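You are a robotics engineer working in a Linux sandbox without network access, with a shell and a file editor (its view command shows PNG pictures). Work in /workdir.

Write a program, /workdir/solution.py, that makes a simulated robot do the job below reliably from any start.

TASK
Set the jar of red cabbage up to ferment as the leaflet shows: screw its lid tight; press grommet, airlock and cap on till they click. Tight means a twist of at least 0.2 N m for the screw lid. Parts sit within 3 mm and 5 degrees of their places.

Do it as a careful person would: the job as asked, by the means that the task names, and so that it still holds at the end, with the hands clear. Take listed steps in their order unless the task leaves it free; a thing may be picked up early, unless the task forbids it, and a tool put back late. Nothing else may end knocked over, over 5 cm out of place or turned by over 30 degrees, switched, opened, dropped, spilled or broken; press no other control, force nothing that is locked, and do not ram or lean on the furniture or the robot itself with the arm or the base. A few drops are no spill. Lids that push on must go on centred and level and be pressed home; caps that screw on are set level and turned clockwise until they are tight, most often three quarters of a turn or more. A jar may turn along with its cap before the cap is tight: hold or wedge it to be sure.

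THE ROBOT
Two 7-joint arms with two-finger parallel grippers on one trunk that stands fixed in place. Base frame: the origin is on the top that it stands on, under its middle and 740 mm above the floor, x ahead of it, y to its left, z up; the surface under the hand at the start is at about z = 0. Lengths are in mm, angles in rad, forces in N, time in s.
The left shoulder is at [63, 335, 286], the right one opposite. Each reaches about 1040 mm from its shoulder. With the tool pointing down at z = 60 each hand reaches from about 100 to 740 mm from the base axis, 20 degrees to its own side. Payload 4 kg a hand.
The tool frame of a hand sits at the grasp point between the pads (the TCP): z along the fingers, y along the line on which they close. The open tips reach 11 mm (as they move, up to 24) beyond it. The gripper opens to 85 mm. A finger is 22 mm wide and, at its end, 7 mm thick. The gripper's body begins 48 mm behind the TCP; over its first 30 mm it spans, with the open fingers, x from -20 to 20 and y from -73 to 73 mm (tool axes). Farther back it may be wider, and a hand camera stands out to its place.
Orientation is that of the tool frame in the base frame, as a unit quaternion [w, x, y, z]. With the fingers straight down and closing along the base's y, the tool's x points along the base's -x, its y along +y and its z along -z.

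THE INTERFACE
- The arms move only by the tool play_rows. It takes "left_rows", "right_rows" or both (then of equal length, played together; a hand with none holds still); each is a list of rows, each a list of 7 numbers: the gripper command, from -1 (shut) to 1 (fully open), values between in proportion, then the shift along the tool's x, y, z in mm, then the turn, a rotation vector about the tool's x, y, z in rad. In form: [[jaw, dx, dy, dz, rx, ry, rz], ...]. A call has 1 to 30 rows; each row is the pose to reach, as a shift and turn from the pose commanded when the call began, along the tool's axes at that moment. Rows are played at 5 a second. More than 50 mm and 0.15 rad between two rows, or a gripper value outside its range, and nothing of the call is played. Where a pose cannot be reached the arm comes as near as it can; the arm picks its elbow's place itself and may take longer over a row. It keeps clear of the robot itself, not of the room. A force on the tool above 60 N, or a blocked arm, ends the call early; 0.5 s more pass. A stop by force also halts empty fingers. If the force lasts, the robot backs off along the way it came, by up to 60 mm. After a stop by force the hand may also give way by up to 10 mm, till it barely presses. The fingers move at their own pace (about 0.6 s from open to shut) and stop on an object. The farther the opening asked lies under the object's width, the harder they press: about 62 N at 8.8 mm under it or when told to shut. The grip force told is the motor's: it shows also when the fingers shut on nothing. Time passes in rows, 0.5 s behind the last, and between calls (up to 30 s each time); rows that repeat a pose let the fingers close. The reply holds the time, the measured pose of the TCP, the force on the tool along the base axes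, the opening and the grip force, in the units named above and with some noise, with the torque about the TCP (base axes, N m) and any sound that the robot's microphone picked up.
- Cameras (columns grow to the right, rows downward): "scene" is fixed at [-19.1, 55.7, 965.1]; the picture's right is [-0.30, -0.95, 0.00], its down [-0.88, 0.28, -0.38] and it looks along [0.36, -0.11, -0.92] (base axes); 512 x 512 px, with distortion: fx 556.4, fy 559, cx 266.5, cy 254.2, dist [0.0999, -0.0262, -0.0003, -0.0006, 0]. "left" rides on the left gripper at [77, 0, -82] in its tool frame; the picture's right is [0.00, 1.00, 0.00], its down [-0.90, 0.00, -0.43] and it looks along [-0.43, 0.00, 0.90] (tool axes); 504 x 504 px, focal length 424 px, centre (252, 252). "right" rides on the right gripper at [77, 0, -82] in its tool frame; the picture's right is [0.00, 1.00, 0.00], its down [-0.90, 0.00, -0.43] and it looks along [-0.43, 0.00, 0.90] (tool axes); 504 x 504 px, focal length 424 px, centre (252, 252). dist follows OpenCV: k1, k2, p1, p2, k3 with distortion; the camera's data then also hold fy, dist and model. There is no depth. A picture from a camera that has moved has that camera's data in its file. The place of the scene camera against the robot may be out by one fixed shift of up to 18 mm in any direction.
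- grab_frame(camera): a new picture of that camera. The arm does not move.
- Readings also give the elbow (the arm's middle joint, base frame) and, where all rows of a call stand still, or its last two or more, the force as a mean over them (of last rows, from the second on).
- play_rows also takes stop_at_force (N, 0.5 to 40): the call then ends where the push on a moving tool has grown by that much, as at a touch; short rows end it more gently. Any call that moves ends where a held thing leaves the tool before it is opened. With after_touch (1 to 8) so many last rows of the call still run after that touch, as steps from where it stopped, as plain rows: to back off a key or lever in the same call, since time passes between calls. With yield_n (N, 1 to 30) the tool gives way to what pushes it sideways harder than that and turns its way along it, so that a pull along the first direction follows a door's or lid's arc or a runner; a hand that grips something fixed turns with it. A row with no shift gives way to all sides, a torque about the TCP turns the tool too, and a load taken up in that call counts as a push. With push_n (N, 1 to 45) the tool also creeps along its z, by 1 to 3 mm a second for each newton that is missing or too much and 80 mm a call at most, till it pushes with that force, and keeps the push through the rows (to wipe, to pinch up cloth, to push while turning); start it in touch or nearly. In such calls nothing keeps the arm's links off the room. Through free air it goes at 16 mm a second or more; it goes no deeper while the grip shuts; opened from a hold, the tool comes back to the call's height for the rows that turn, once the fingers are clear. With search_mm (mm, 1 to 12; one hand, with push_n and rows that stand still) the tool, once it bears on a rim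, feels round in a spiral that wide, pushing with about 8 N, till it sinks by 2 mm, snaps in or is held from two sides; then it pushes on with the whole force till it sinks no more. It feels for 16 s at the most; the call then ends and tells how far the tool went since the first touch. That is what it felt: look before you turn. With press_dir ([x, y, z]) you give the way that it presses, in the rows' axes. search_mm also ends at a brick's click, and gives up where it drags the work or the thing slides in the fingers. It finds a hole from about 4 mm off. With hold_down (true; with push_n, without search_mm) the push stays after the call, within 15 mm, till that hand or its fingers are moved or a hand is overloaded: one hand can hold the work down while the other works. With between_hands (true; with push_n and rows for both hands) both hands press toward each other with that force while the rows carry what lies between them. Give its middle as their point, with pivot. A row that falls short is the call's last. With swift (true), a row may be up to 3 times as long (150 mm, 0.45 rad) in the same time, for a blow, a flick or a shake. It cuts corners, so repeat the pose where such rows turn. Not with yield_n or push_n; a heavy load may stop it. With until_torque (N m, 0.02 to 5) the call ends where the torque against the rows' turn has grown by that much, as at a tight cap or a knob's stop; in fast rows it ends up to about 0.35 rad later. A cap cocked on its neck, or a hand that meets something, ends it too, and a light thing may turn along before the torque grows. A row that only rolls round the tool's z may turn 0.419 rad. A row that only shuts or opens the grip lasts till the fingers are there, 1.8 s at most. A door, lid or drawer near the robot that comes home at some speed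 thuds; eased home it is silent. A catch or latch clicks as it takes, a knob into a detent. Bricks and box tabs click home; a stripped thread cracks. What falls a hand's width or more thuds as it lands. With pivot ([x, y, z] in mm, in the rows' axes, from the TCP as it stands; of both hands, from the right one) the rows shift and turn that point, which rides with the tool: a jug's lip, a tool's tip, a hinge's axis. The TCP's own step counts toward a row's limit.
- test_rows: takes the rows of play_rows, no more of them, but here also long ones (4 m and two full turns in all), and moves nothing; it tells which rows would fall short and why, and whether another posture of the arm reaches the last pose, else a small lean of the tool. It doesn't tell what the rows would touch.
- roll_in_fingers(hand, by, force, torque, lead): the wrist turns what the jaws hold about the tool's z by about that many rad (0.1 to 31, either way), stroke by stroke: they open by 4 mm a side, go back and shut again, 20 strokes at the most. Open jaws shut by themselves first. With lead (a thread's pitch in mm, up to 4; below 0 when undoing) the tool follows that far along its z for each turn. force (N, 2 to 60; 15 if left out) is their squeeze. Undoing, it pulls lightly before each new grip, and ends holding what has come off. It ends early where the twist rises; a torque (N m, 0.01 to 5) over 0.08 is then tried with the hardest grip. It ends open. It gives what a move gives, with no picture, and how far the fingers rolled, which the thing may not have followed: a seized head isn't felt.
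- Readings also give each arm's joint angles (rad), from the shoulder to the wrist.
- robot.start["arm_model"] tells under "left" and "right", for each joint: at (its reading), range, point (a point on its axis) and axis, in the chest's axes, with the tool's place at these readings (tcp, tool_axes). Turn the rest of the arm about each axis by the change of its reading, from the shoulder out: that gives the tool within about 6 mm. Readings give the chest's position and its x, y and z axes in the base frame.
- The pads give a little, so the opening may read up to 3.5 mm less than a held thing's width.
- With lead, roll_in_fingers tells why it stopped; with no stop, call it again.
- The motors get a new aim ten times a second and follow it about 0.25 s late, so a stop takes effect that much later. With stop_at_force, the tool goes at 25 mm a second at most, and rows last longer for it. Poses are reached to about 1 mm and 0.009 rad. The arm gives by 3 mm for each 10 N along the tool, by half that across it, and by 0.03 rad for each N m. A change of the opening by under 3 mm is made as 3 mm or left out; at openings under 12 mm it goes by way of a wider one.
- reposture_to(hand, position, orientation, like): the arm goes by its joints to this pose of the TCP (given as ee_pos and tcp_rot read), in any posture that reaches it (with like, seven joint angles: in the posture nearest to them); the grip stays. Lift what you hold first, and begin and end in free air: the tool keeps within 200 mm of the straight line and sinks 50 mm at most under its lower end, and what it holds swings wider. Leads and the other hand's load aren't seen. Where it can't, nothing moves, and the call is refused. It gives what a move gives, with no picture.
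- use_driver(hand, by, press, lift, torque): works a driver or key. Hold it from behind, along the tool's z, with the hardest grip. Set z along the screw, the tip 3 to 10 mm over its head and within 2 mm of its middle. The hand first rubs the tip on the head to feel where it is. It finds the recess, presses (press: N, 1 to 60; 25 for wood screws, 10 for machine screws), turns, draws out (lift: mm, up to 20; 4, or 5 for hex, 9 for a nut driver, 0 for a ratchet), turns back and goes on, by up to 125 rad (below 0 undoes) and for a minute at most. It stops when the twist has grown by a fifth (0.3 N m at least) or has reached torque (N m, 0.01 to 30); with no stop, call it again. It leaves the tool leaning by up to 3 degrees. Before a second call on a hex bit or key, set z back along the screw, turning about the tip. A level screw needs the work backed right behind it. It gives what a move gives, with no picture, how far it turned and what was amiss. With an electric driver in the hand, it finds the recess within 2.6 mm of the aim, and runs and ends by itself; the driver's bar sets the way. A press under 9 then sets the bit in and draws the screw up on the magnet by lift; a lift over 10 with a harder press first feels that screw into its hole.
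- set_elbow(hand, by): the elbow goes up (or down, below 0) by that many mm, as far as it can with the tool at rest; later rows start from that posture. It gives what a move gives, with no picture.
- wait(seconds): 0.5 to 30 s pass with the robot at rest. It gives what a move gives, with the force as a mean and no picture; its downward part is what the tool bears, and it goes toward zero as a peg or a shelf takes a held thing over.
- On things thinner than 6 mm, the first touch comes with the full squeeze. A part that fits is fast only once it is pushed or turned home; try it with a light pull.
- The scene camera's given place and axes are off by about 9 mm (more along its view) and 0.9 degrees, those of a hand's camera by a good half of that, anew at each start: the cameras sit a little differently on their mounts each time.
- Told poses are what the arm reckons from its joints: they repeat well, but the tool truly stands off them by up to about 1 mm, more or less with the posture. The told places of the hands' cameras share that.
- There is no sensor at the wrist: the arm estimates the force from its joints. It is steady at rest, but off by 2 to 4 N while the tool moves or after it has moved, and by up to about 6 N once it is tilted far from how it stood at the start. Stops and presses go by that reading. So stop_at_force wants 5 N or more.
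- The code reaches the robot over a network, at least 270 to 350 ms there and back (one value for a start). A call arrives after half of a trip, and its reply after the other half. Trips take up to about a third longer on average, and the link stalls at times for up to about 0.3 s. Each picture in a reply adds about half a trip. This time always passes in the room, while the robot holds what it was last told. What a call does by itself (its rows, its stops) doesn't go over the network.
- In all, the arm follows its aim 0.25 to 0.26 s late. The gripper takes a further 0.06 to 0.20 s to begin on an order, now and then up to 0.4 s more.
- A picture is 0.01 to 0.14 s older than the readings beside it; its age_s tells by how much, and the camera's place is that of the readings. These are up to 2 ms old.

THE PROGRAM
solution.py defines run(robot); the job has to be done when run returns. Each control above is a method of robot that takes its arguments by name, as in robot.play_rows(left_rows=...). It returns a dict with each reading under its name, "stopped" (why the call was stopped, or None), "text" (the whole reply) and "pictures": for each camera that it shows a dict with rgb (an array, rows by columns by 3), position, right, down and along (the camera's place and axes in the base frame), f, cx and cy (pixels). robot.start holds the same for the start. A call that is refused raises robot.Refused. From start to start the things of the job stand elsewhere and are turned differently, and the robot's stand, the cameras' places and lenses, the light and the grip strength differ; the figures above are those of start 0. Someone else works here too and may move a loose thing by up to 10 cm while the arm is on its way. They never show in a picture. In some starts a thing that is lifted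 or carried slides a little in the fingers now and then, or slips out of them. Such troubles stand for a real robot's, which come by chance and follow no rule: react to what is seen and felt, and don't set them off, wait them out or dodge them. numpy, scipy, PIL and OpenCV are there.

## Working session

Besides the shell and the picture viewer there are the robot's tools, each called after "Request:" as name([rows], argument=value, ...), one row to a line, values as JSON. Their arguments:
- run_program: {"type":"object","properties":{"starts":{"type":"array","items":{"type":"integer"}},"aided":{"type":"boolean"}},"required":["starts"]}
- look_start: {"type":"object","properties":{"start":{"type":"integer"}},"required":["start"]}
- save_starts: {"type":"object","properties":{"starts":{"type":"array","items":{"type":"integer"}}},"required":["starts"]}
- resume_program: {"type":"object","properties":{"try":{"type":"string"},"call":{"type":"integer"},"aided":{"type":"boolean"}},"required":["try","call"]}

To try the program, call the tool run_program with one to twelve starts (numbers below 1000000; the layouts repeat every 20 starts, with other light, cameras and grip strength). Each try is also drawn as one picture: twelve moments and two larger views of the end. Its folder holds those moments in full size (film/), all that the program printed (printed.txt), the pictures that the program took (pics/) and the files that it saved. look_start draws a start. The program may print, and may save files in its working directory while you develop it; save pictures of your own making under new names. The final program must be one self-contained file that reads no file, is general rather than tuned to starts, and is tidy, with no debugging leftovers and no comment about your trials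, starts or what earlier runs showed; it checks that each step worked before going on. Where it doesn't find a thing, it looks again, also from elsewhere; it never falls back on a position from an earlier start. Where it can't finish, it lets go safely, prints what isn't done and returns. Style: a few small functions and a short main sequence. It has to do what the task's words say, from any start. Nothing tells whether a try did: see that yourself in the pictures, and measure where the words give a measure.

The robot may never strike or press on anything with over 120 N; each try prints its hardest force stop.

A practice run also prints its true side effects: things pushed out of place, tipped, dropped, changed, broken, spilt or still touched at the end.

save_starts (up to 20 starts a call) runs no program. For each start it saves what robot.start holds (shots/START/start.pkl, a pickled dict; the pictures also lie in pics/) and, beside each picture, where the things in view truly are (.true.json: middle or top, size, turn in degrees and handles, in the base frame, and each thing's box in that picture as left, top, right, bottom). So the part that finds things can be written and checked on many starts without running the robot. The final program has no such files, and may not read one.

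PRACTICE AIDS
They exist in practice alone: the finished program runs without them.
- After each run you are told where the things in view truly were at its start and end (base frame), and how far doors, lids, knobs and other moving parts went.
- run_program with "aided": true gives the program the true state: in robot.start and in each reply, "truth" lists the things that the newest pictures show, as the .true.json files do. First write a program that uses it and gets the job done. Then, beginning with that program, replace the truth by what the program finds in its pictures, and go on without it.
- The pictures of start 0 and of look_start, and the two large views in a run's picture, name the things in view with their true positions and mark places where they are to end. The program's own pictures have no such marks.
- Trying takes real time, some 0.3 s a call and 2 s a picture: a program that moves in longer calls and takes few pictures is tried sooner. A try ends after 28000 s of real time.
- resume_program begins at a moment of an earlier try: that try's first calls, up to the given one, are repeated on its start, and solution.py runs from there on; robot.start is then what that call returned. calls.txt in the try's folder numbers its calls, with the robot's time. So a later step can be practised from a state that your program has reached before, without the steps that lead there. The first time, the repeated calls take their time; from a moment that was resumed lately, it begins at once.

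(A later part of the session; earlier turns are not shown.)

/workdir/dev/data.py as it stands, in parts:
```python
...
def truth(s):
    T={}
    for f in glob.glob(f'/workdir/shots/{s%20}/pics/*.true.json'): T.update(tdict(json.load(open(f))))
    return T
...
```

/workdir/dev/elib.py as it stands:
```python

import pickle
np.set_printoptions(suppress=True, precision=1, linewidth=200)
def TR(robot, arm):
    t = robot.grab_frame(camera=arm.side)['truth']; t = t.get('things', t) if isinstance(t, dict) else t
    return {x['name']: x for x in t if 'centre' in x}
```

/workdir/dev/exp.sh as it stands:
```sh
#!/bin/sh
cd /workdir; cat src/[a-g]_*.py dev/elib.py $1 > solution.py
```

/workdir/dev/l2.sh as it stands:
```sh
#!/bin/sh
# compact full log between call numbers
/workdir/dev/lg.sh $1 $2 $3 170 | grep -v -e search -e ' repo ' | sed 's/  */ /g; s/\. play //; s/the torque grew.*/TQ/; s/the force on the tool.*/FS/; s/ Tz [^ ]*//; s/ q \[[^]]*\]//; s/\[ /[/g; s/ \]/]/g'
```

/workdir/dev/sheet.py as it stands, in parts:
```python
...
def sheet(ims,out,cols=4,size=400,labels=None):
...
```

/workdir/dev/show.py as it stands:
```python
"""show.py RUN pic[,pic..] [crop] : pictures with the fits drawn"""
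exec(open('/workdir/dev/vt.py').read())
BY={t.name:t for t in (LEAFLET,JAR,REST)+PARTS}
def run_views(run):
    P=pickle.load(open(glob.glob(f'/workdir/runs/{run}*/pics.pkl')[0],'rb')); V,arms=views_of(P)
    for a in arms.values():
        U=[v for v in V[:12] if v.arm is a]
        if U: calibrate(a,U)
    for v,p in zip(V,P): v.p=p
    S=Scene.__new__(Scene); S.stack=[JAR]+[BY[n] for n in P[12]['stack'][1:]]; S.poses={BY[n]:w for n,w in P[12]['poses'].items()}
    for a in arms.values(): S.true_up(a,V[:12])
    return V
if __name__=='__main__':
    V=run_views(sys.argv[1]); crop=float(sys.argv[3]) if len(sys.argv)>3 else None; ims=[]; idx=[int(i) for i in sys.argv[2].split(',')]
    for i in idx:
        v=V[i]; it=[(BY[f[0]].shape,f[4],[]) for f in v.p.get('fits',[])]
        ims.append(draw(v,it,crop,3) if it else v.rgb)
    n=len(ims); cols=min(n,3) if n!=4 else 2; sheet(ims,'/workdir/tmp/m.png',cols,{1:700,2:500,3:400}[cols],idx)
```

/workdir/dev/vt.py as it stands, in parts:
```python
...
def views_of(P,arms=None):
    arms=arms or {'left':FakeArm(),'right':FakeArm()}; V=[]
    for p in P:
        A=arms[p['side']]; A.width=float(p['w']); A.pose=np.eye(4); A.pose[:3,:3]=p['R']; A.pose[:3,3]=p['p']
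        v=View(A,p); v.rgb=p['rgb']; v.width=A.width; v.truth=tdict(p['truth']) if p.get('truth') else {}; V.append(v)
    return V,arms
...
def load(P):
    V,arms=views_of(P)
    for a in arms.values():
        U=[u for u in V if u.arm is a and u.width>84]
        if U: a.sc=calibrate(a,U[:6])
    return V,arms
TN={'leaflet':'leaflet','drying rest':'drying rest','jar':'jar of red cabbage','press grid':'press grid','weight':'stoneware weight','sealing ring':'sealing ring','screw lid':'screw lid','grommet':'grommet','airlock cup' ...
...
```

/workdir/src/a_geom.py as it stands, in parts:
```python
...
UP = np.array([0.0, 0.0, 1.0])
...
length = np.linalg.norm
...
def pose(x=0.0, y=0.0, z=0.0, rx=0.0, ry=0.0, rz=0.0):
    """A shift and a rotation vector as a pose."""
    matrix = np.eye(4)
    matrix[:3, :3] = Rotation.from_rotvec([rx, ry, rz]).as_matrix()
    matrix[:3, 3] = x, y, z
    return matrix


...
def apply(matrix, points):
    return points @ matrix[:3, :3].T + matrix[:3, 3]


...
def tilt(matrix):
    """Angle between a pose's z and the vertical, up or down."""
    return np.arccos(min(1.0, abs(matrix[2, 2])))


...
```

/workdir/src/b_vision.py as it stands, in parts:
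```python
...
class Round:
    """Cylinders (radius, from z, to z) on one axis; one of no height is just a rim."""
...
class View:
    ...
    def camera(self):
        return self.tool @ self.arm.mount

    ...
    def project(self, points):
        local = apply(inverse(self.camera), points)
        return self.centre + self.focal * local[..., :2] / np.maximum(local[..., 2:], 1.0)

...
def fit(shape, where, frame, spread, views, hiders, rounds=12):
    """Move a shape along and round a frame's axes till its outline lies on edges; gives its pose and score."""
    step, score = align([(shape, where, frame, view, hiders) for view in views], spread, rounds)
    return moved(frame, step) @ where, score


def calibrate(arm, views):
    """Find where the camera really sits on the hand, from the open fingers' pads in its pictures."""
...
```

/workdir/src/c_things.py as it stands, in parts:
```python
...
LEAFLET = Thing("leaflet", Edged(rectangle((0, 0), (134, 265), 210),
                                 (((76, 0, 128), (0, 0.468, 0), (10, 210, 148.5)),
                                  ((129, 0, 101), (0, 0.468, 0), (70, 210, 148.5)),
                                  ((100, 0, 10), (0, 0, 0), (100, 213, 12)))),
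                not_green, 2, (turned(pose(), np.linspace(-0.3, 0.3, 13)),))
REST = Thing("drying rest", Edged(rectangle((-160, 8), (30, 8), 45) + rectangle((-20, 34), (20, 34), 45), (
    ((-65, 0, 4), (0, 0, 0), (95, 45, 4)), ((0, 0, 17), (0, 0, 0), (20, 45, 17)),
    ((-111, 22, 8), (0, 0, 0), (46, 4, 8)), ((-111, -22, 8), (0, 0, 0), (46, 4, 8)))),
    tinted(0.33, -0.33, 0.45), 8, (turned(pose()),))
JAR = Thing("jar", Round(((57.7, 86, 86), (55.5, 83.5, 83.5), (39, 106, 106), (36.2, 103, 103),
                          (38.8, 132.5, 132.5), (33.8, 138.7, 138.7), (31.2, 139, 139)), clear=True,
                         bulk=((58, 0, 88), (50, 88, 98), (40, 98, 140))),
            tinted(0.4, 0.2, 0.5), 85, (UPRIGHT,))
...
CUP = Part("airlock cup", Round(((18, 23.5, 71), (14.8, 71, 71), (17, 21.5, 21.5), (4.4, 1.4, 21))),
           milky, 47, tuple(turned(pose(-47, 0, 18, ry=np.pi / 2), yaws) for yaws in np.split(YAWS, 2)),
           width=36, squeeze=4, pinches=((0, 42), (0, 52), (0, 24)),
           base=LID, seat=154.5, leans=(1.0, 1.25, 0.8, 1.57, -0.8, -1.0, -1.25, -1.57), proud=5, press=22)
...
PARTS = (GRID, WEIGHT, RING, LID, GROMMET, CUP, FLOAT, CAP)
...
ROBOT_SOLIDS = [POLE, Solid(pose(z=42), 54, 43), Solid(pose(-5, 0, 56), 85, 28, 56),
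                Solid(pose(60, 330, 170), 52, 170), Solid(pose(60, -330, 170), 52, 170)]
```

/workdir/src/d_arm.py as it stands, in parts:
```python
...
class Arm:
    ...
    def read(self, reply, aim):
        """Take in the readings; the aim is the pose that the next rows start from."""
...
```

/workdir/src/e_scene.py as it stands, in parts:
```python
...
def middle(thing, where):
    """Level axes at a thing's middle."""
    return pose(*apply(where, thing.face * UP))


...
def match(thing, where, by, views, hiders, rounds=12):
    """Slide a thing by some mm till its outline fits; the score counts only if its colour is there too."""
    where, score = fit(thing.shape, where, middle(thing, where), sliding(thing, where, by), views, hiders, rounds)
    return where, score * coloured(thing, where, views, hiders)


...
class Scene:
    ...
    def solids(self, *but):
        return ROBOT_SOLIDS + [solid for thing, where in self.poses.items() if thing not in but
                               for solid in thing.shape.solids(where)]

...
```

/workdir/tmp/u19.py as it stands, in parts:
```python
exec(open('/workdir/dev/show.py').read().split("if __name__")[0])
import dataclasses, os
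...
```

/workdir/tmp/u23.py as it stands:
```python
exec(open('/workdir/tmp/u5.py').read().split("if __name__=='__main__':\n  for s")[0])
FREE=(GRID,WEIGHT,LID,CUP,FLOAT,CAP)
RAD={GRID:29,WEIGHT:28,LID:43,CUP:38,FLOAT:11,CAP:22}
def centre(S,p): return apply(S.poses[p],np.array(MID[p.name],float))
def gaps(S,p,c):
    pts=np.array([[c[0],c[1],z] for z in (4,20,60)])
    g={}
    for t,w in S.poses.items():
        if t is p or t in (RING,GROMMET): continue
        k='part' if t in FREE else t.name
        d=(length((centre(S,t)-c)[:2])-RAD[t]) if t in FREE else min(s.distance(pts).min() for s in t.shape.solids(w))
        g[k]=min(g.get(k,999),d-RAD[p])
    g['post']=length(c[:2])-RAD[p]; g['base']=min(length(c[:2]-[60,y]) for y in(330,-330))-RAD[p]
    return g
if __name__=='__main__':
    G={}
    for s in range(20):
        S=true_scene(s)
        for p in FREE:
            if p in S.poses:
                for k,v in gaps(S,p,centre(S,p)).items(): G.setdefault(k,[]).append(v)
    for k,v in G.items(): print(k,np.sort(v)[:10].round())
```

View /workdir/runs/047_start100/film.png

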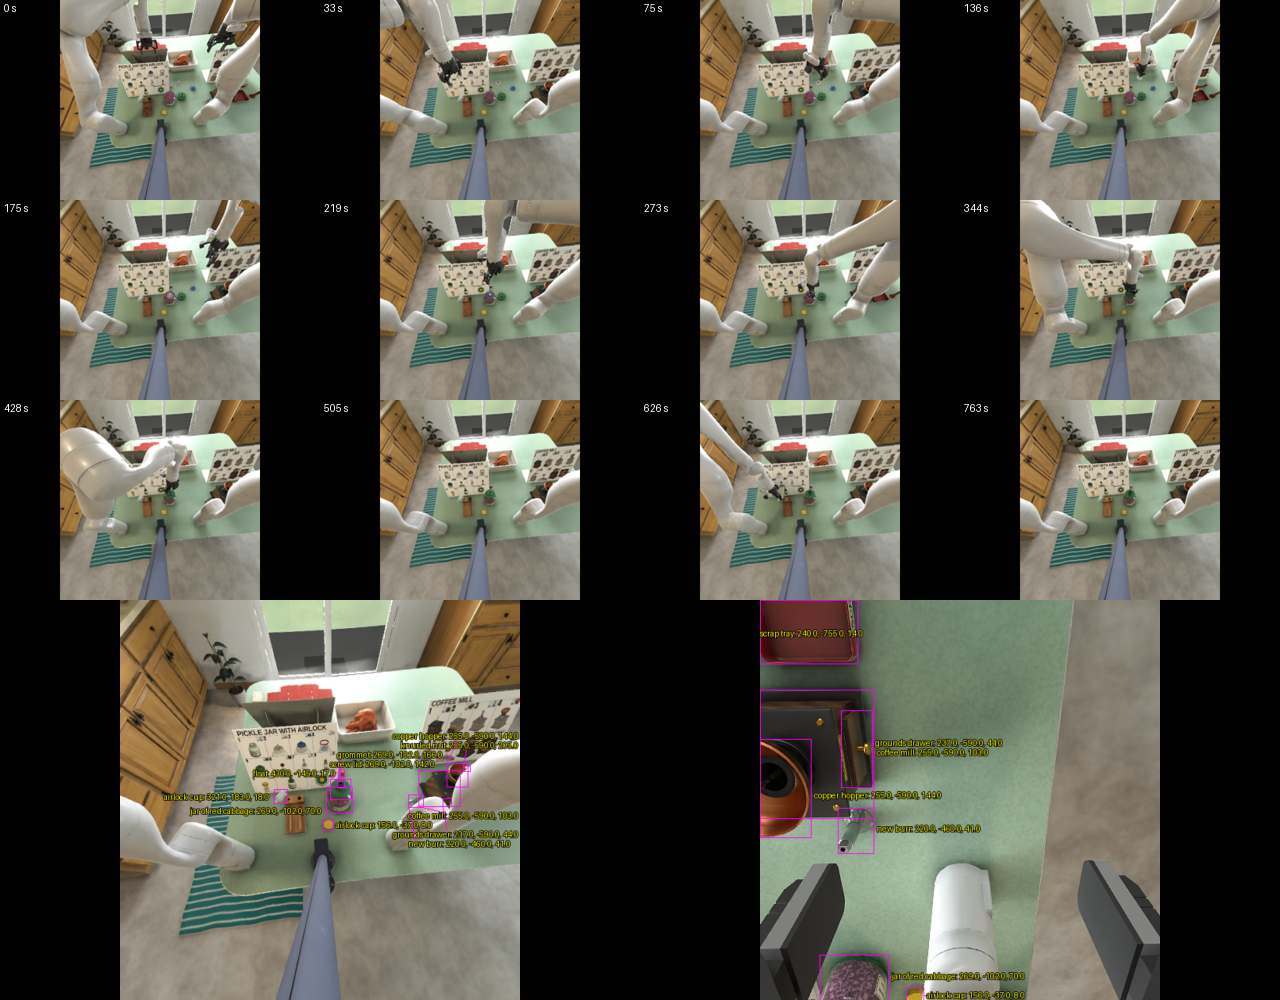

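```bash
cd /workdir && dev/l2.sh 047_start105 268 335 | grep -a "fit\|>>\|!!" | cut -c1-100; cat tmp/u16.py; cat tmp/u24.py; cat dev/vt.py
```

```text
270 761 fit pic59 screw lid 0.59 moved [-0.2 0.2 0.] tilt 0.0 err ?
270 761 fit pic59 grommet 0.97/96/97 moved [0.4 0.3 0.7] tilt 0.0 err ?
270 761 >> take airlock cup
274 774 fit pic60 airlock cup 0.47 moved [-1.4 0.4 0.] tilt 90.0 err ?
274 774 fit pic60 airlock cup 0.48 moved [-1.2 -0.7 0.] tilt 90.0 err ?
274 774 fit pic60 airlock cup 0.47 moved [-1.4 0.4 0.] tilt 90.0 err ?
276 777 fit pic61 airlock cup 0.61 moved [-0.3 -0.2 0.] tilt 90.0 err ?
276 777 fit pic61 airlock cup 0.53 moved [0.3 0. 0.] tilt 90.0 err ?
276 777 fit pic61 airlock cup 0.61 moved [-0.3 -0.2 0.] tilt 90.0 err ?
280 786 >> set_on right airlock cup
281 786 fit pic62 airlock cup 0.54/54/61 moved [-1. 0.3 0.] tilt 89.6 err ?
285 797 fit pic63 airlock cup 0.53/53/55 moved [0.3 -0.2 -0.4] tilt 28.5 err ?
285 797 fit pic63 screw lid 0.67 moved [-0.1 0.5 0.] tilt 0.0 err ?
287 800 fit pic64 airlock cup 0.55/55/56 moved [-0.1 0.1 1.] tilt 0.6 err ?
287 800 fit pic64 screw lid 0.00 moved [0. 0. 0.] tilt 0.0 err ?
289 806 !! set_on there is nothing under it
290 809 >> set_on right airlock cup
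291 809 fit pic65 airlock cup 0.52/52/53 moved [0. -0. 0.3] tilt 0.0 err ?
295 816 fit pic66 airlock cup 0.55/54/55 moved [-0.3 0.1 -1.1] tilt 29.0 err ?
295 816 fit pic66 screw lid 0.64 moved [0.1 0.2 0.] tilt 0.0 err ?
297 819 fit pic67 airlock cup 0.57/57/57 moved [-0.2 0.2 0.8] tilt 0.0 err ?
297 819 fit pic67 screw lid 0.59 moved [-0.5 -0.2 0.] tilt 0.0 err ?
299 825 !! set_on there is nothing under it
300 828 >> set_on right airlock cup
301 828 fit pic68 airlock cup 0.52/52/51 moved [0. 0. 0.2] tilt 0.0 err ?
305 834 fit pic69 airlock cup 0.55/54/55 moved [-0.2 0.1 -1.] tilt 28.9 err ?
305 834 fit pic69 screw lid 0.62 moved [0.6 -0.1 0.] tilt 0.0 err ?
307 838 fit pic70 airlock cup 0.56/56/56 moved [-0.2 0.2 0.9] tilt 0.0 err ?
307 838 fit pic70 screw lid 0.63 moved [-0.6 -0. 0.] tilt 0.0 err ?
309 844 !! set_on there is nothing under it
310 847 >> put_back right airlock cup
318 867 >> take airlock cup
323 888 fit pic71 airlock cup 0.43 moved [0.2 -2.6 0.] tilt 89.0 err ?
323 888 fit pic71 airlock cup 0.47 moved [0.5 -3. 0.] tilt 89.0 err ?
323 888 !! take it lies the other way round
324 892 >> take airlock cup
329 915 fit pic72 airlock cup 0.38 moved [-3.5 0.8 0.] tilt 89.0 err ?
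329 915 fit pic72 airlock cup 0.34 moved [-2.2 0.3 0.] tilt 89.0 err ?
329 915 fit pic72 airlock cup 0.38 moved [-3.5 0.8 0.] tilt 89.0 err ?
331 918 fit pic73 airlock cup 0.39 moved [2. -0.8 0.] tilt 89.0 err ?
331 918 fit pic73 airlock cup 0.30 moved [1.5 -0.5 0.] tilt 89.0 err ?
331 918 fit pic73 airlock cup 0.39 moved [2. -0.8 0.] tilt 89.0 err ?
335 927 >> set_on right airlock cup
exec(open('/workdir/tmp/u5.py').read().split("if __name__=='__main__':\n  for s")[0])
cases=[]
for s in range(20):
    out=[]
    for cy in np.arange(8)*np.pi/4+0.2+s*0.3:
        S=true_scene(s,cy); S.misses=[]
        for p in PARTS[:5]:
            S.poses[p]=S.seat(p); S.stack.append(p)
        p=CUP
        try: arm,hold,tool=plan_grip(S,p)
        except Trouble: out.append('NONE'); continue
        c2,t2=nearest(tool,approaches(arm,S.seat(p),hold,p.width+8,surroundings(S,arm,p,*S.stack)))
        look=raised(t2,175-154.5+16)@pose(y=60); way=[arm.above(tool),arm.above(look),look,t2]; Q=[arm.posture(w) for w in way]
        cross=len({np.sign(q[0][5]) for q in Q[1:]})>1
        cases.append((s,arm.side,way,[q[0] for q in Q])); out.append('%s%+.1f %4.1f %4.1f%s%s'%(arm.side[0],np.arctan2(hold[0,2],-hold[2,2]),Q[1][0][4],Q[1][0][5],'X'*cross,'!'*bool(min(q[1] for q in Q)<0.02)))
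    print(s,'|'.join(out),flush=True)
pickle.dump(cases,open('tmp/cupcases.pkl','wb'))
exec(open('/workdir/tmp/u23.py').read().split("if __name__=='__main__':\n    G")[0])
LIM=dict(leaflet=15,jar=21,part=15,post=86,base=90); LIM['drying rest']=12
def rand_scene(seed):
    rng=np.random.default_rng(seed); S=true_scene(seed%20); S.misses=[]; S.grips=[]
    for p in FREE: S.poses.pop(p,None)
    y0=S.poses[LEAFLET][1,3]
    for p in FREE:
        while 1:
            c=np.array([rng.uniform(30,480),y0+rng.uniform(-390,230),0])
            if all(v>LIM[k] for k,v in gaps(S,p,c).items()): break
        R=pose(rz=rng.uniform(0,6.3))@pose(ry=np.pi/2) if p is CUP else pose()
        S.poses[p]=pose(c[0],c[1],18 if p is CUP else MID[p.name][2])@R@pose(*-np.array(MID[p.name]))
    return S
if __name__=='__main__':
  for seed in range(int(sys.argv[1]),int(sys.argv[2])):
    S=rand_scene(seed); out=[]
    for p in PARTS:
        if p not in S.poses: continue
        c=centre(S,p); g=gaps(S,p,c) if p in FREE else {}
        try:
            arm,hold,tool=plan_grip(S,p); k=strain(arm,tool,hand_balls(p.width+14),surroundings(S,arm,p))
            if k>3: out.append('%s %.1f'%(p.name,k))
        except Trouble: out.append('NONE %s at %s %s'%(p.name,c[:2].round(),{k:round(v) for k,v in g.items() if v<125 and (v<60 or k in('post','base'))}))
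        S.poses[p]=S.seat(p); S.stack.append(p)
    print(seed,' | '.join(out),flush=True)
import sys,time; sys.path.insert(0,'/workdir/dev')
from data import *; from sheet import *
for f in ('a_geom','b_vision','c_things','d_arm','e_scene'): exec(open(f'/workdir/src/{f}.py').read())
np.set_printoptions(suppress=True,precision=2,linewidth=160)
NOM=np.eye(4); a=np.arcsin(0.4305); NOM[:3]=np.column_stack([[0,1,0],[-np.cos(a),0,-np.sin(a)],[-np.sin(a),0,np.cos(a)],[77,0,-81.5]])
class FakeArm:
    def __init__(s): s.told_mount=NOM.copy(); s.mount=NOM.copy()
def views_of(P,arms=None):
    arms=arms or {'left':FakeArm(),'right':FakeArm()}; V=[]
    for p in P:
        A=arms[p['side']]; A.width=float(p['w']); A.pose=np.eye(4); A.pose[:3,:3]=p['R']; A.pose[:3,3]=p['p']
        v=View(A,p); v.rgb=p['rgb']; v.width=A.width; v.truth=tdict(p['truth']) if p.get('truth') else {}; V.append(v)
    return V,arms
def draw(view,items,crop=None,k=3,gamma=0.7):
    im=(255*(view.rgb/255)**gamma).astype(np.uint8); im=cv2.resize(im,None,fx=k,fy=k,interpolation=cv2.INTER_CUBIC); allp=[]
    for shape,where,hid in items:
        px=trace(shape,where,where,view,hid)[0]; allp.append(px)
        for q in px: cv2.circle(im,tuple(np.round((q+0.5)*k-0.5).astype(int)),1,(255,0,255) if k<5 else (255,255,0),-1)
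    allp=np.vstack(allp)
    if crop and len(allp):
        c=(allp.min(0)+allp.max(0))/2*k; h=int((allp.max(0)-allp.min(0)).max()/2*k*crop)+10
        im=cv2.getRectSubPix(im,(2*h,2*h),(float(c[0]),float(c[1])))
    return im
def load(P):
    V,arms=views_of(P)
    for a in arms.values():
        U=[u for u in V if u.arm is a and u.width>84]
        if U: a.sc=calibrate(a,U[:6])
    return V,arms
TN={'leaflet':'leaflet','drying rest':'drying rest','jar':'jar of red cabbage','press grid':'press grid','weight':'stoneware weight','sealing ring':'sealing ring','screw lid':'screw lid','grommet':'grommet','airlock cup':'airlock cup','float':'float','airlock cap':'airlock cap'}
MID={'leaflet':(96.5,0,133),'drying rest':(-65,0,17),'jar':(0,0,70),'press grid':(0,0,15.5),'weight':(0,0,12.5),'sealing ring':(0,0,3.2),'screw lid':(0,0,22),'grommet':(0,0,9),'airlock cup':(0,0,35.5),'float':(0,0,17),'airlock cap':(0,0,7.5)}
def err(thing,W,T): return apply(W,np.array(MID[thing.name],float))-T[TN[thing.name]]['centre'] if TN[thing.name] in T else np.full(3,np.nan)
```

```bash
cd /workdir && python dev/show.py 047_start105 60,61,62,71,72,73 1.5
```

```text
(no output)
```

View /workdir/tmp/m.png

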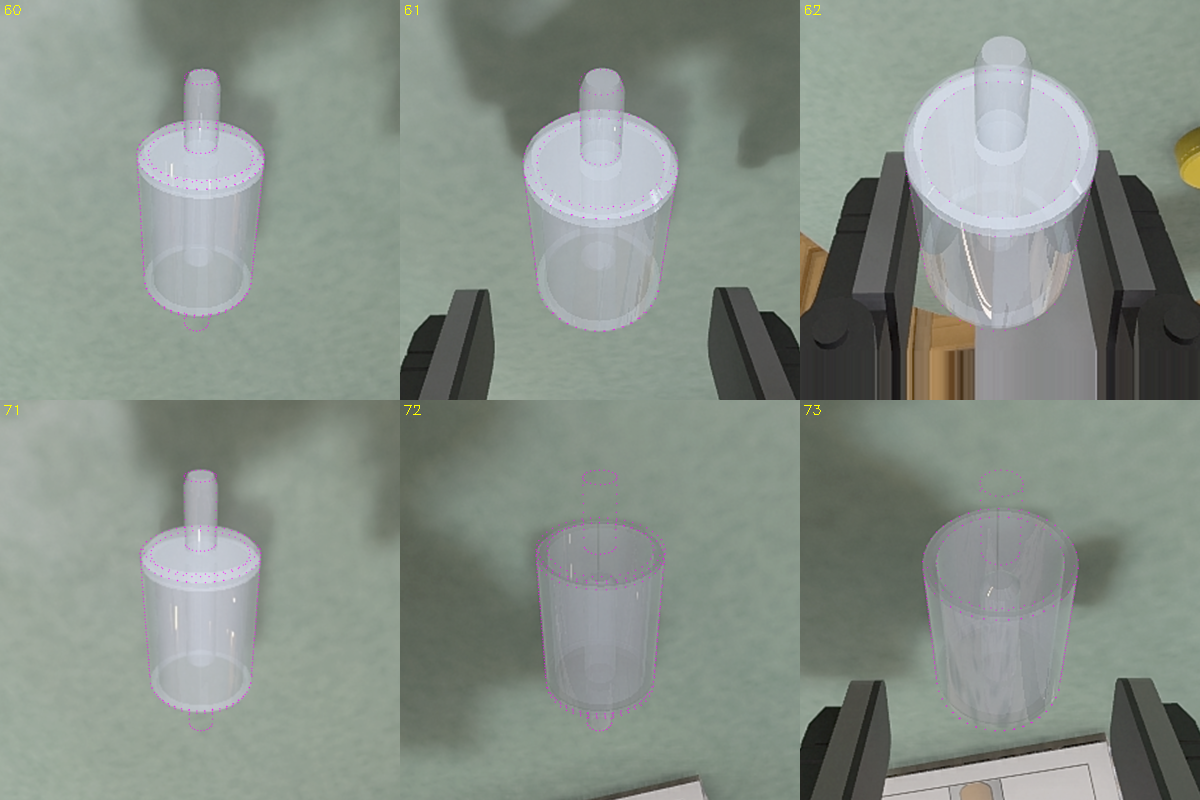

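```bash
cd /workdir
ls runs | tr '\n' ' '; cat tmp/u8.py; cat dev/data.py | head -40
```

```text
002_start2 003_start2 004_start2 005_start0 005_start19 005_start9 006_start0 007_start0 008_start0 009_start0 010_start0 011_start0 012_start0 013_start0 014_start0 015_start0 016_start0 018_start0 019_start1 020_start1 021_start1 022_start0 023_start2 024_start2 025_start2 026_start2 027_start2 028_start2 028_start3 029_start3 030_start3 031_start3 032_start3 033_start4 033_start5 034_start6 034_start7 035_start10 035_start7 035_start8 035_start9 036_start7 037_start7 038_start7 039_start11 039_start12 039_start13 039_start14 039_start7 039_start8 040_start14 041_start14 042_start14 043_start14 043_start7 044_start14 045_start14 045_start15 045_start16 045_start17 045_start18 045_start19 046_start1 046_start13 046_start15 046_start7 047_start100 047_start101 047_start102 047_start103 047_start104 047_start105 exec(open('/workdir/dev/vt.py').read())
_m=match; LOG=[]; _lp=likely_poses; CON=[]
def match(*a,**k):
    r=_m(*a,**k); LOG.append(r[1]); return r
def likely_poses(*a,**k):
    r=_lp(*a,**k); CON.extend(c for _,c in r); return r
_s=Scene.search; OUT={}
def search(self,th,V):
    LOG.clear(); CON.clear(); r=_s(self,th,V); OUT[th]=(list(LOG),list(CON)); return r
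Scene.search=search
for run in sys.argv[1:]:
    P=pickle.load(open(glob.glob(f'/workdir/runs/{run}*/pics.pkl')[0],'rb')); V,arms=views_of(P[:12])
    for a in arms.values(): calibrate(a,[v for v in V if v.arm is a])
    T={}; [T.update(v.truth) for v in V]
    S=Scene.__new__(Scene); S.poses={}; S.stack=[JAR]; S.misses=[]; t0=time.time()
    S.search_all(V); [S.true_up(a,V) for a in arms.values()]; S.search_all(V)
    out=[]
    for th,(L,C) in OUT.items():
        rank=np.sort(np.array(L[:len(C)])*C)[::-1]; e=length(err(th,S.poses[th],T)) if th in S.poses else -1
        out.append('%s %d %.0f'%(th.name[-4:],100*max(L),e)+(' !%.2f'%(rank[1]/rank[0]) if len(rank)>1 and rank[1]>0.5*rank[0] else ''))
    print(run,' | '.join(out),'%.0fs'%(time.time()-t0))
import pickle,glob,json,numpy as np,os
from scipy.spatial.transform import Rotation as Rot
def tdict(t):
    if isinstance(t,dict): t=t.get('things',t)
    d={}
    for x in t:
        if 'centre' not in x: continue
        n=x['name']
        if n=='leaflet' and not(abs(x['centre'][1])<300 and x['centre'][0]<600): continue
        d[n]=x
    return d
def truth(s):
    T={}
    for f in glob.glob(f'/workdir/shots/{s%20}/pics/*.true.json'): T.update(tdict(json.load(open(f))))
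    return T
def shot(s):
    st=pickle.load(open(f'/workdir/shots/{s}/start.pkl','rb')); out=[]
    for a in ('left','right'):
        p=dict(st['pictures'][a]); p.update(side=a,p=np.array(st[a+'_ee_pos']),R=Rot.from_quat(np.roll(st[a+'_tcp_rot'],-1)).as_matrix(),w=85.2); out.append(p)
    return out
def old(s):
    out=[]
    for a in ('left','right'):
        for k in range(9):
            p=pickle.load(open(f'/workdir/runs/005_start{s}/{a}_{k}.pkl','rb')); p['side']=a; out.append(p)
    return out
```

```bash
cd /workdir && cat > tmp/u30.py <<'E'
exec(open('/workdir/dev/show.py').read().split("if __name__")[0])
from multiprocessing import Pool
TRUE={'047_start100':(321,183),'047_start101':(247,192),'047_start102':(249,238),'047_start103':(272,357),'047_start104':(183,288),'047_start105':(335,265)}
STEM=Round(((4.4,1.4,21),))
def one(run):
    try: V=run_views(run)
    except Exception as e: return run+' '+repr(e)[:50]
    T={}; [T.update(v.truth) for v in V[:12]]
    c=np.array(TRUE[run]) if run in TRUE else np.array(T['airlock cup']['centre'][:2])
    out=[]
    def test(W,views,hid,c):
        ways=[W,W@pose(z=94,rx=np.pi)]
        ways.sort(key=lambda w:length(apply(w,35.5*UP)[:2]-c)); r=[]
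        for w in ways:
            w,s=match(CUP,w,4,views,hid)
            m=fit(STEM,w,middle(CUP,w),(0.7,0.7,0,0,0,0.03),views,hid+CUP.shape.solids(w)[:1],6)[1]
            r.append('%d:%d'%(100*s,100*m))
        return '/'.join(r)
    p=V[12].p; hid=ROBOT_SOLIDS+[s for n,w in p['poses'].items() if n!='airlock cup' for s in BY[n].shape.solids(w)]
    if 'airlock cup' in p['poses']: out.append('S '+test(p['poses']['airlock cup'],V[:12],hid,c))
    for v in V[12:]:
        f=[f for f in v.p.get('fits',[]) if f[0]=='airlock cup' and f[2] is None and tilt(f[4])>1]
        if f and v.p['load'] is None:
            cc=np.array(v.truth['airlock cup']['centre'][:2]) if 'airlock cup' in v.truth else c
            hid=ROBOT_SOLIDS+[s for n,w in v.p['poses'].items() if n!='airlock cup' for s in BY[n].shape.solids(w)]
            out.append(test(f[-1][4],[v],hid,cc))
    return run+' '+'  '.join(out[:7])
if __name__=='__main__':
    runs=[os.path.basename(r) for r in sorted(glob.glob('/workdir/runs/0*')) if os.path.basename(r)[:3] in ('034','035','039','043','045','047')]
    with Pool(os.cpu_count()) as p:
        for r in p.imap(one,runs): print(r,flush=True)
E
nproc; time OMP_NUM_THREADS=1 python tmp/u30.py
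```

```text
2
034_start6 S 41:13/31:6
034_start7 
035_start10 S 57:29/38:1  74:0/59:9  65:0/50:12
035_start7 S 25:19/21:-2  58:52/37:5  59:0/43:1  61:50/39:0  64:0/45:1  60:50/40:12  4:0/0:1
035_start8 S 55:36/44:10  56:0/40:0  57:0/45:1  55:0/40:0  58:0/46:1  54:0/39:0  48:0/38:2
035_start9 S 50:24/32:0  49:43/38:0  48:34/39:1  52:38/41:2  51:34/42:3
039_start11 S 28:16/25:11  75:0/58:1  86:0/63:6
039_start12 S 57:35/37:3  67:0/56:3  73:0/54:16
039_start13 S 53:36/40:10  60:0/46:8  56:0/37:15
039_start14 IndexError('list index out of range')
039_start7 S 25:19/21:-2  58:51/37:-1  58:0/41:2  57:47/36:0  56:0/40:1  57:52/36:11  59:0/42:1
039_start8 S 55:36/43:10  56:0/40:0  57:0/46:1
043_start14 S 48:33/39:5
043_start7 S 24:19/20:-1  58:50/38:-1  0:0/6:0  57:44/38:0  49:0/34:2
045_start14 S 47:33/39:4
045_start15 S 66:32/45:-1  73:0/55:0  77:0/61:5
045_start16 S 51:30/43:0  60:0/41:-1  50:0/36:0
045_start17 S 57:33/55:3  72:0/51:3  76:0/57:4
045_start18 S 44:33/35:10  71:0/55:3  77:0/57:7
045_start19 S 50:32/45:-1  49:36/40:3  52:28/46:0
047_start100 S 51:36/44:11  56:36/51:0  61:32/61:0  58:35/53:0  61:34/63:0  55:33/51:0  59:33/60:0
047_start101 S 48:27/41:4  64:0/40:2  64:0/43:6
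047_start102 S 32:17/22:9  49:0/37:1  55:0/41:4
047_start103 S 64:26/44:-2  70:0/52:5  76:0/57:4
047_start104 S 48:23/43:-1  57:43/37:0  55:0/42:3
047_start105 S 24:18/24:6  47:31/46:0  53:31/61:0  46:29/42:0  38:0/33:0  38:0/29:6
real	1m50.928s
user	3m26.193s
sys	0m9.160s
```

```bash
cd /workdir; dev/exp.sh dev/e37.py && python -c "import solution" && for s in 7:175 15:223 13:162 1:183; do grep -a "^${s#*:} " runs/046_start${s%:*}/calls.txt; done
```

```text
175 464.1 s wait
223 551.1 s wait
162 399.8 s wait
183 480.9 s wait
```

Request:
resume_program(try="046_start13", call=162, aided=true)

```text
start 13: the program ran to its end; ended at 714 s after 117 calls; force stops 0; side effects: none; picture: runs/048_start13/film.png
truly, at the start (base frame, mm): jar of red cabbage middle [278.0, -98.0, 70.0], turned -90.0 degrees; press grid middle [291.0, -205.0, 16.0], turned -93.0 degrees; stoneware weight middle [127.0, -58.0, 13.0], turned 61.0 degrees; sealing ring middle [238.0, 49.0, 19.0], turned -88.0 degrees; float middle [216.0, 220.0, 17.0], turned -10.0 degrees; screw lid middle [329.0, -359.0, 22.0], turned -29.0 degrees; grommet middle [349.0, 26.0, 36.0], turned -88.0 degrees; airlock cup middle [369.0, 127.0, 18.0], turned 158.0 degrees; airlock cap middle [280.0, 273.0, 8.0], turned 170.0 degrees; leaflet middle [507.0, 38.0, 133.0], turned -88.0 degrees; drying rest middle [283.0, 51.0, 17.0], turned -88.0 degrees; leaflet middle [721.0, 80.0, 133.0], turned 90.0 degrees
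truly, at the end (base frame, mm): jar of red cabbage middle [278.0, -98.0, 70.0], turned -90.0 degrees; press grid middle [297.0, -259.0, 16.0], turned -103.0 degrees; stoneware weight middle [153.0, -47.0, 23.0], turned 54.0 degrees; sealing ring middle [238.0, 49.0, 19.0], turned -88.0 degrees; float middle [220.0, 225.0, 11.0], turned -65.0 degrees; screw lid middle [388.0, -445.0, 22.0], turned 111.0 degrees; grommet middle [169.0, -24.0, 9.0], turned 33.0 degrees; airlock cup middle [369.0, 127.0, 18.0], turned 158.0 degrees; airlock cap middle [303.0, 278.0, 8.0], turned -1.0 degrees; drying rest middle [283.0, 51.0, 17.0], turned -88.0 degrees; leaflet middle [507.0, 38.0, 133.0], turned -88.0 degrees
screw lid {'name': 'screw lid', 'centre': [388.0, -445.0, 22.0], 'size': [86.0, 86.0, 44.0], 'yaw': 111.0, 'tilt': 180, 'foot_top_z': [0.0, 44.0]}
weight {'name': 'stoneware weight', 'centre': [153.0, -47.0, 23.0], 'size': [56.0, 56.0, 25.0], 'yaw': 54.0, 'tilt': 24, 'foot_top_z': [-1.0, 46.0]}
grommet {'name': 'grommet', 'centre': [169.0, -24.0, 9.0], 'size': [26.0, 25.0, 18.0], 'yaw': 33.0, 'tilt': 180, 'foot_top_z': [0.0, 18.0]}
float {'name': 'float', 'centre': [220.0, 225.0, 11.0], 'size': [22.0, 22.0, 34.0], 'yaw': -65.0, 'tilt': 90, 'foot_top_z': [-2.0, 23.0]}
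airlock cap {'name': 'airlock cap', 'centre': [303.0, 278.0, 8.0], 'size': [43.0, 43.0, 15.0], 'yaw': -1.0, 'tilt': 180, 'foot_top_z': [0.0, 15.0]}
```

Request:
resume_program(try="046_start7", call=175, aided=true)

```text
start 7: the program ran to its end; ended at 676 s after 85 calls; force stops 3, the hardest at 93 N; side effects: none; picture: runs/049_start7/film.png
truly, at the start (base frame, mm): jar of red cabbage middle [332.0, -30.0, 70.0], turned -96.0 degrees; press grid middle [327.0, -224.0, 16.0], turned 162.0 degrees; stoneware weight middle [454.0, -225.0, 13.0], turned 5.0 degrees; sealing ring middle [191.0, 99.0, 19.0], turned -89.0 degrees; float middle [351.0, 204.0, 17.0], turned -148.0 degrees; screw lid middle [161.0, -118.0, 22.0], turned -126.0 degrees; grommet middle [302.0, 75.0, 36.0], turned -89.0 degrees; airlock cup middle [174.0, 239.0, 18.0], turned 97.0 degrees; airlock cap middle [273.0, 218.0, 8.0], turned 98.0 degrees; leaflet middle [529.0, 80.0, 133.0], turned -90.0 degrees; drying rest middle [236.0, 100.0, 17.0], turned -89.0 degrees; leaflet middle [721.0, 130.0, 133.0], turned 90.0 degrees
truly, at the end (base frame, mm): jar of red cabbage middle [332.0, -30.0, 70.0], turned -96.0 degrees; press grid middle [310.0, -237.0, 16.0], turned 159.0 degrees; stoneware weight middle [435.0, -234.0, 13.0], turned 7.0 degrees; sealing ring middle [191.0, 99.0, 19.0], turned -89.0 degrees; screw lid middle [187.0, -28.0, 22.0], turned -123.0 degrees; grommet middle [344.0, 46.0, 11.0], turned -81.0 degrees; airlock cup middle [174.0, 239.0, 18.0], turned 97.0 degrees; airlock cap middle [317.0, 255.0, 8.0], turned 162.0 degrees; drying rest middle [236.0, 100.0, 17.0], turned -89.0 degrees
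grommet {'name': 'grommet', 'centre': [344.0, 46.0, 11.0], 'size': [26.0, 25.0, 18.0], 'yaw': -81.0, 'tilt': 55, 'foot_top_z': [-8.0, 31.0]}
   the arm fell short
airlock cap {'name': 'airlock cap', 'centre': [317.0, 255.0, 8.0], 'size': [43.0, 43.0, 15.0], 'yaw': 162.0, 'tilt': 180, 'foot_top_z': [0.0, 15.0]}
float {'name': 'float', 'centre': [94.0, 420.0, 11.0], 'size': [22.0, 22.0, 34.0], 'yaw': -43.0, 'tilt': 89, 'foot_top_z': [-5.0, 26.0]}
   it found no way there; nothing moved
   it found no way there; nothing moved
   it found no way there; nothing moved
```

Request:
resume_program(try="046_start15", call=223, aided=true)

```text
start 15: the program ran to its end; ended at 797 s after 89 calls; force stops 0; side effects: pickle float on the floor; pickle weight was dropped, not set down; picture: runs/050_start15/film.png
truly, at the start (base frame, mm): jar of red cabbage middle [318.0, -42.0, 70.0], turned -92.0 degrees; press grid middle [363.0, -284.0, 16.0], turned -21.0 degrees; stoneware weight middle [176.0, -82.0, 13.0], turned 8.0 degrees; sealing ring middle [197.0, 103.0, 19.0], turned -77.0 degrees; float middle [227.0, 341.0, 17.0], turned -160.0 degrees; screw lid middle [197.0, -258.0, 22.0], turned 76.0 degrees; grommet middle [310.0, 101.0, 36.0], turned -77.0 degrees; airlock cup middle [266.0, 305.0, 18.0], turned -82.0 degrees; airlock cap middle [314.0, 226.0, 8.0], turned -90.0 degrees; leaflet middle [529.0, 80.0, 133.0], turned -90.0 degrees; drying rest middle [241.0, 113.0, 17.0], turned -77.0 degrees
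truly, at the end (base frame, mm): jar of red cabbage middle [318.0, -42.0, 70.0], turned -92.0 degrees; press grid middle [340.0, -277.0, 13.0], turned 159.0 degrees; stoneware weight middle [159.0, -142.0, 13.0], turned -34.0 degrees; sealing ring middle [197.0, 103.0, 19.0], turned -77.0 degrees; screw lid middle [269.0, -293.0, 22.0], turned 76.0 degrees; grommet middle [231.0, 199.0, 12.0], turned 10.0 degrees; airlock cup middle [264.0, 304.0, 18.0], turned -172.0 degrees; airlock cap middle [255.0, 238.0, 8.0], turned -49.0 degrees; knurled nut middle [255.0, -540.0, 205.0], turned -90.0 degrees; copper hopper middle [255.0, -540.0, 144.0], turned -90.0 degrees; coffee mill middle [255.0, -540.0, 103.0], turned -90.0 degrees; grounds drawer middle [237.0, -540.0, 44.0], turned -90.0 degrees; scrap tray middle [240.0, -705.0, 14.0], turned -90.0 degrees
press grid {'name': 'press grid', 'centre': [340.0, -277.0, 13.0], 'size': [58.0, 58.0, 31.0], 'yaw': 159.0, 'tilt': 133, 'foot_top_z': [-27.0, 54.0]}
grommet {'name': 'grommet', 'centre': [231.0, 199.0, 12.0], 'size': [26.0, 25.0, 18.0], 'yaw': 10.0, 'tilt': 90, 'foot_top_z': [-5.0, 30.0]}
airlock cap {'name': 'airlock cap', 'centre': [255.0, 238.0, 8.0], 'size': [43.0, 43.0, 15.0], 'yaw': -49.0, 'tilt': 180, 'foot_top_z': [0.0, 15.0]}
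float {'name': 'float', 'centre': [523.0, 697.0, -729.0], 'size': [22.0, 22.0, 34.0], 'yaw': -175.0, 'tilt': 89, 'foot_top_z': [-743.0, -716.0]}
   the rows must be a list of 1 to 30 entries
   the rows must be a list of 1 to 30 entries
   the rows must be a list of 1 to 30 entries
```

Request:
resume_program(try="046_start1", call=183, aided=true)

```text
start 1: the program ran to its end; ended at 718 s after 86 calls; force stops 6, the hardest at 74 N; side effects: none; picture: runs/051_start1/film.png
truly, at the start (base frame, mm): jar of red cabbage middle [280.0, -29.0, 70.0], turned -88.0 degrees; press grid middle [355.0, -247.0, 16.0], turned -90.0 degrees; stoneware weight middle [181.0, -161.0, 13.0], turned -171.0 degrees; sealing ring middle [260.0, 100.0, 19.0], turned -90.0 degrees; float middle [182.0, 239.0, 17.0], turned 13.0 degrees; screw lid middle [226.0, -281.0, 22.0], turned 58.0 degrees; grommet middle [370.0, 73.0, 36.0], turned -90.0 degrees; airlock cup middle [247.0, 191.0, 18.0], turned 142.0 degrees; airlock cap middle [134.0, -26.0, 8.0], turned -89.0 degrees; leaflet middle [529.0, 80.0, 133.0], turned -90.0 degrees; drying rest middle [305.0, 100.0, 17.0], turned -90.0 degrees; leaflet middle [721.0, 130.0, 133.0], turned 90.0 degrees
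truly, at the end (base frame, mm): jar of red cabbage middle [280.0, -29.0, 70.0], turned -88.0 degrees; press grid middle [331.0, -253.0, 16.0], turned -96.0 degrees; sealing ring middle [252.0, 103.0, 19.0], turned -91.0 degrees; float middle [91.0, 121.0, 11.0], turned -70.0 degrees; screw lid middle [261.0, -293.0, 22.0], turned 66.0 degrees; grommet middle [317.0, 44.0, 12.0], turned 56.0 degrees; airlock cup middle [247.0, 191.0, 18.0], turned 142.0 degrees; drying rest middle [305.0, 100.0, 17.0], turned -90.0 degrees; leaflet middle [529.0, 80.0, 133.0], turned -90.0 degrees
airlock cap {'name': 'airlock cap', 'centre': [197.0, -35.0, 8.0], 'size': [43.0, 43.0, 15.0], 'yaw': -89.0, 'tilt': 180, 'foot_top_z': [0.0, 15.0]}
   the arm fell short
grommet {'name': 'grommet', 'centre': [317.0, 44.0, 12.0], 'size': [26.0, 25.0, 18.0], 'yaw': 56.0, 'tilt': 90, 'foot_top_z': [-5.0, 30.0]}
   the arm fell short
float {'name': 'float', 'centre': [91.0, 121.0, 11.0], 'size': [22.0, 22.0, 34.0], 'yaw': -70.0, 'tilt': 89, 'foot_top_z': [-5.0, 26.0]}
```

```bash
cd /workdir; cat > tmp/odd.py <<'E'
exec(open('/workdir/dev/vt.py').read())
BY={t.name:t for t in (LEAFLET,JAR,REST)+PARTS}
def odd_views(run):
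    P=pickle.load(open(glob.glob(f'/workdir/runs/{run}*/pics.pkl')[0],'rb')); V,arms=views_of(P)
    for a in arms.values(): calibrate(a,[v for v in V[:12] if v.arm is a])
    for v,p in zip(V,P): v.tag=p['tag']
    return V,arms
def crop(v,c,r=45):
    px=v.project(np.array([c],float))[0]; d=length(np.array(c)-v.camera[:3,3]); h=int(r*v.focal/d)
    return cv2.resize(cv2.getRectSubPix((255*(v.rgb/255)**0.6).astype(np.uint8),(2*h,2*h),tuple(map(float,px))),(300,300),interpolation=cv2.INTER_CUBIC)
E
cat > tmp/u31.py <<'E'
exec(open('/workdir/tmp/odd.py').read())
ims=[];lab=[]
for run in ('048','049','050','051'):
    V,_=odd_views(run); print(run,[(i,v.tag[-4:]) for i,v in enumerate(V) if i>=12])
    for i,v in enumerate(V):
        if i>=12 and i%2 and TN[v.tag] in v.truth and v.tag!='weight' and len([l for l in lab if l.startswith(run) and l.endswith(v.tag[-4:])])<2:
            ims.append(crop(v,v.truth[TN[v.tag]]['centre'],{'screw lid':60,'press grid':45}.get(v.tag,30))); lab.append(f'{run}:{i} {v.tag[-4:]}')
sheet(ims,'/workdir/tmp/m.png',6,230,lab)
E
python tmp/u31.py
```

```text
048 [(12, ' lid'), (13, ' lid'), (14, ' lid'), (15, ' lid'), (16, ' lid'), (17, ' lid'), (18, 'ight'), (19, 'ight'), (20, 'ight'), (21, 'ight'), (22, 'ight'), (23, 'ight'), (24, 'mmet'), (25, 'mmet'), (26, 'mmet'), (27, 'mmet'), (28, 'mmet'), (29, 'mmet'), (30, 'loat'), (31, 'loat'), (32, 'loat'), (33, 'loat'), (34, 'loat'), (35, 'loat'), (36, ' cap'), (37, ' cap'), (38, ' cap'), (39, ' cap'), (40, ' cap'), (41, ' cap')]
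049 [(12, 'mmet'), (13, 'mmet'), (14, 'mmet'), (15, 'mmet'), (16, 'mmet'), (17, ' cap'), (18, ' cap'), (19, ' cap'), (20, ' cap'), (21, ' cap'), (22, ' cap')]
050 [(12, 'grid'), (13, 'grid'), (14, 'grid'), (15, 'grid'), (16, 'grid'), (17, 'grid'), (18, 'mmet'), (19, 'mmet'), (20, 'mmet'), (21, 'mmet'), (22, 'mmet'), (23, 'mmet'), (24, ' cap'), (25, ' cap'), (26, ' cap'), (27, ' cap'), (28, ' cap'), (29, ' cap')]
051 [(12, ' cap'), (13, ' cap'), (14, ' cap'), (15, ' cap'), (16, ' cap'), (17, 'mmet'), (18, 'mmet'), (19, 'mmet'), (20, 'mmet'), (21, 'mmet'), (22, 'loat'), (23, 'loat'), (24, 'loat'), (25, 'loat'), (26, 'loat'), (27, 'loat')]
```

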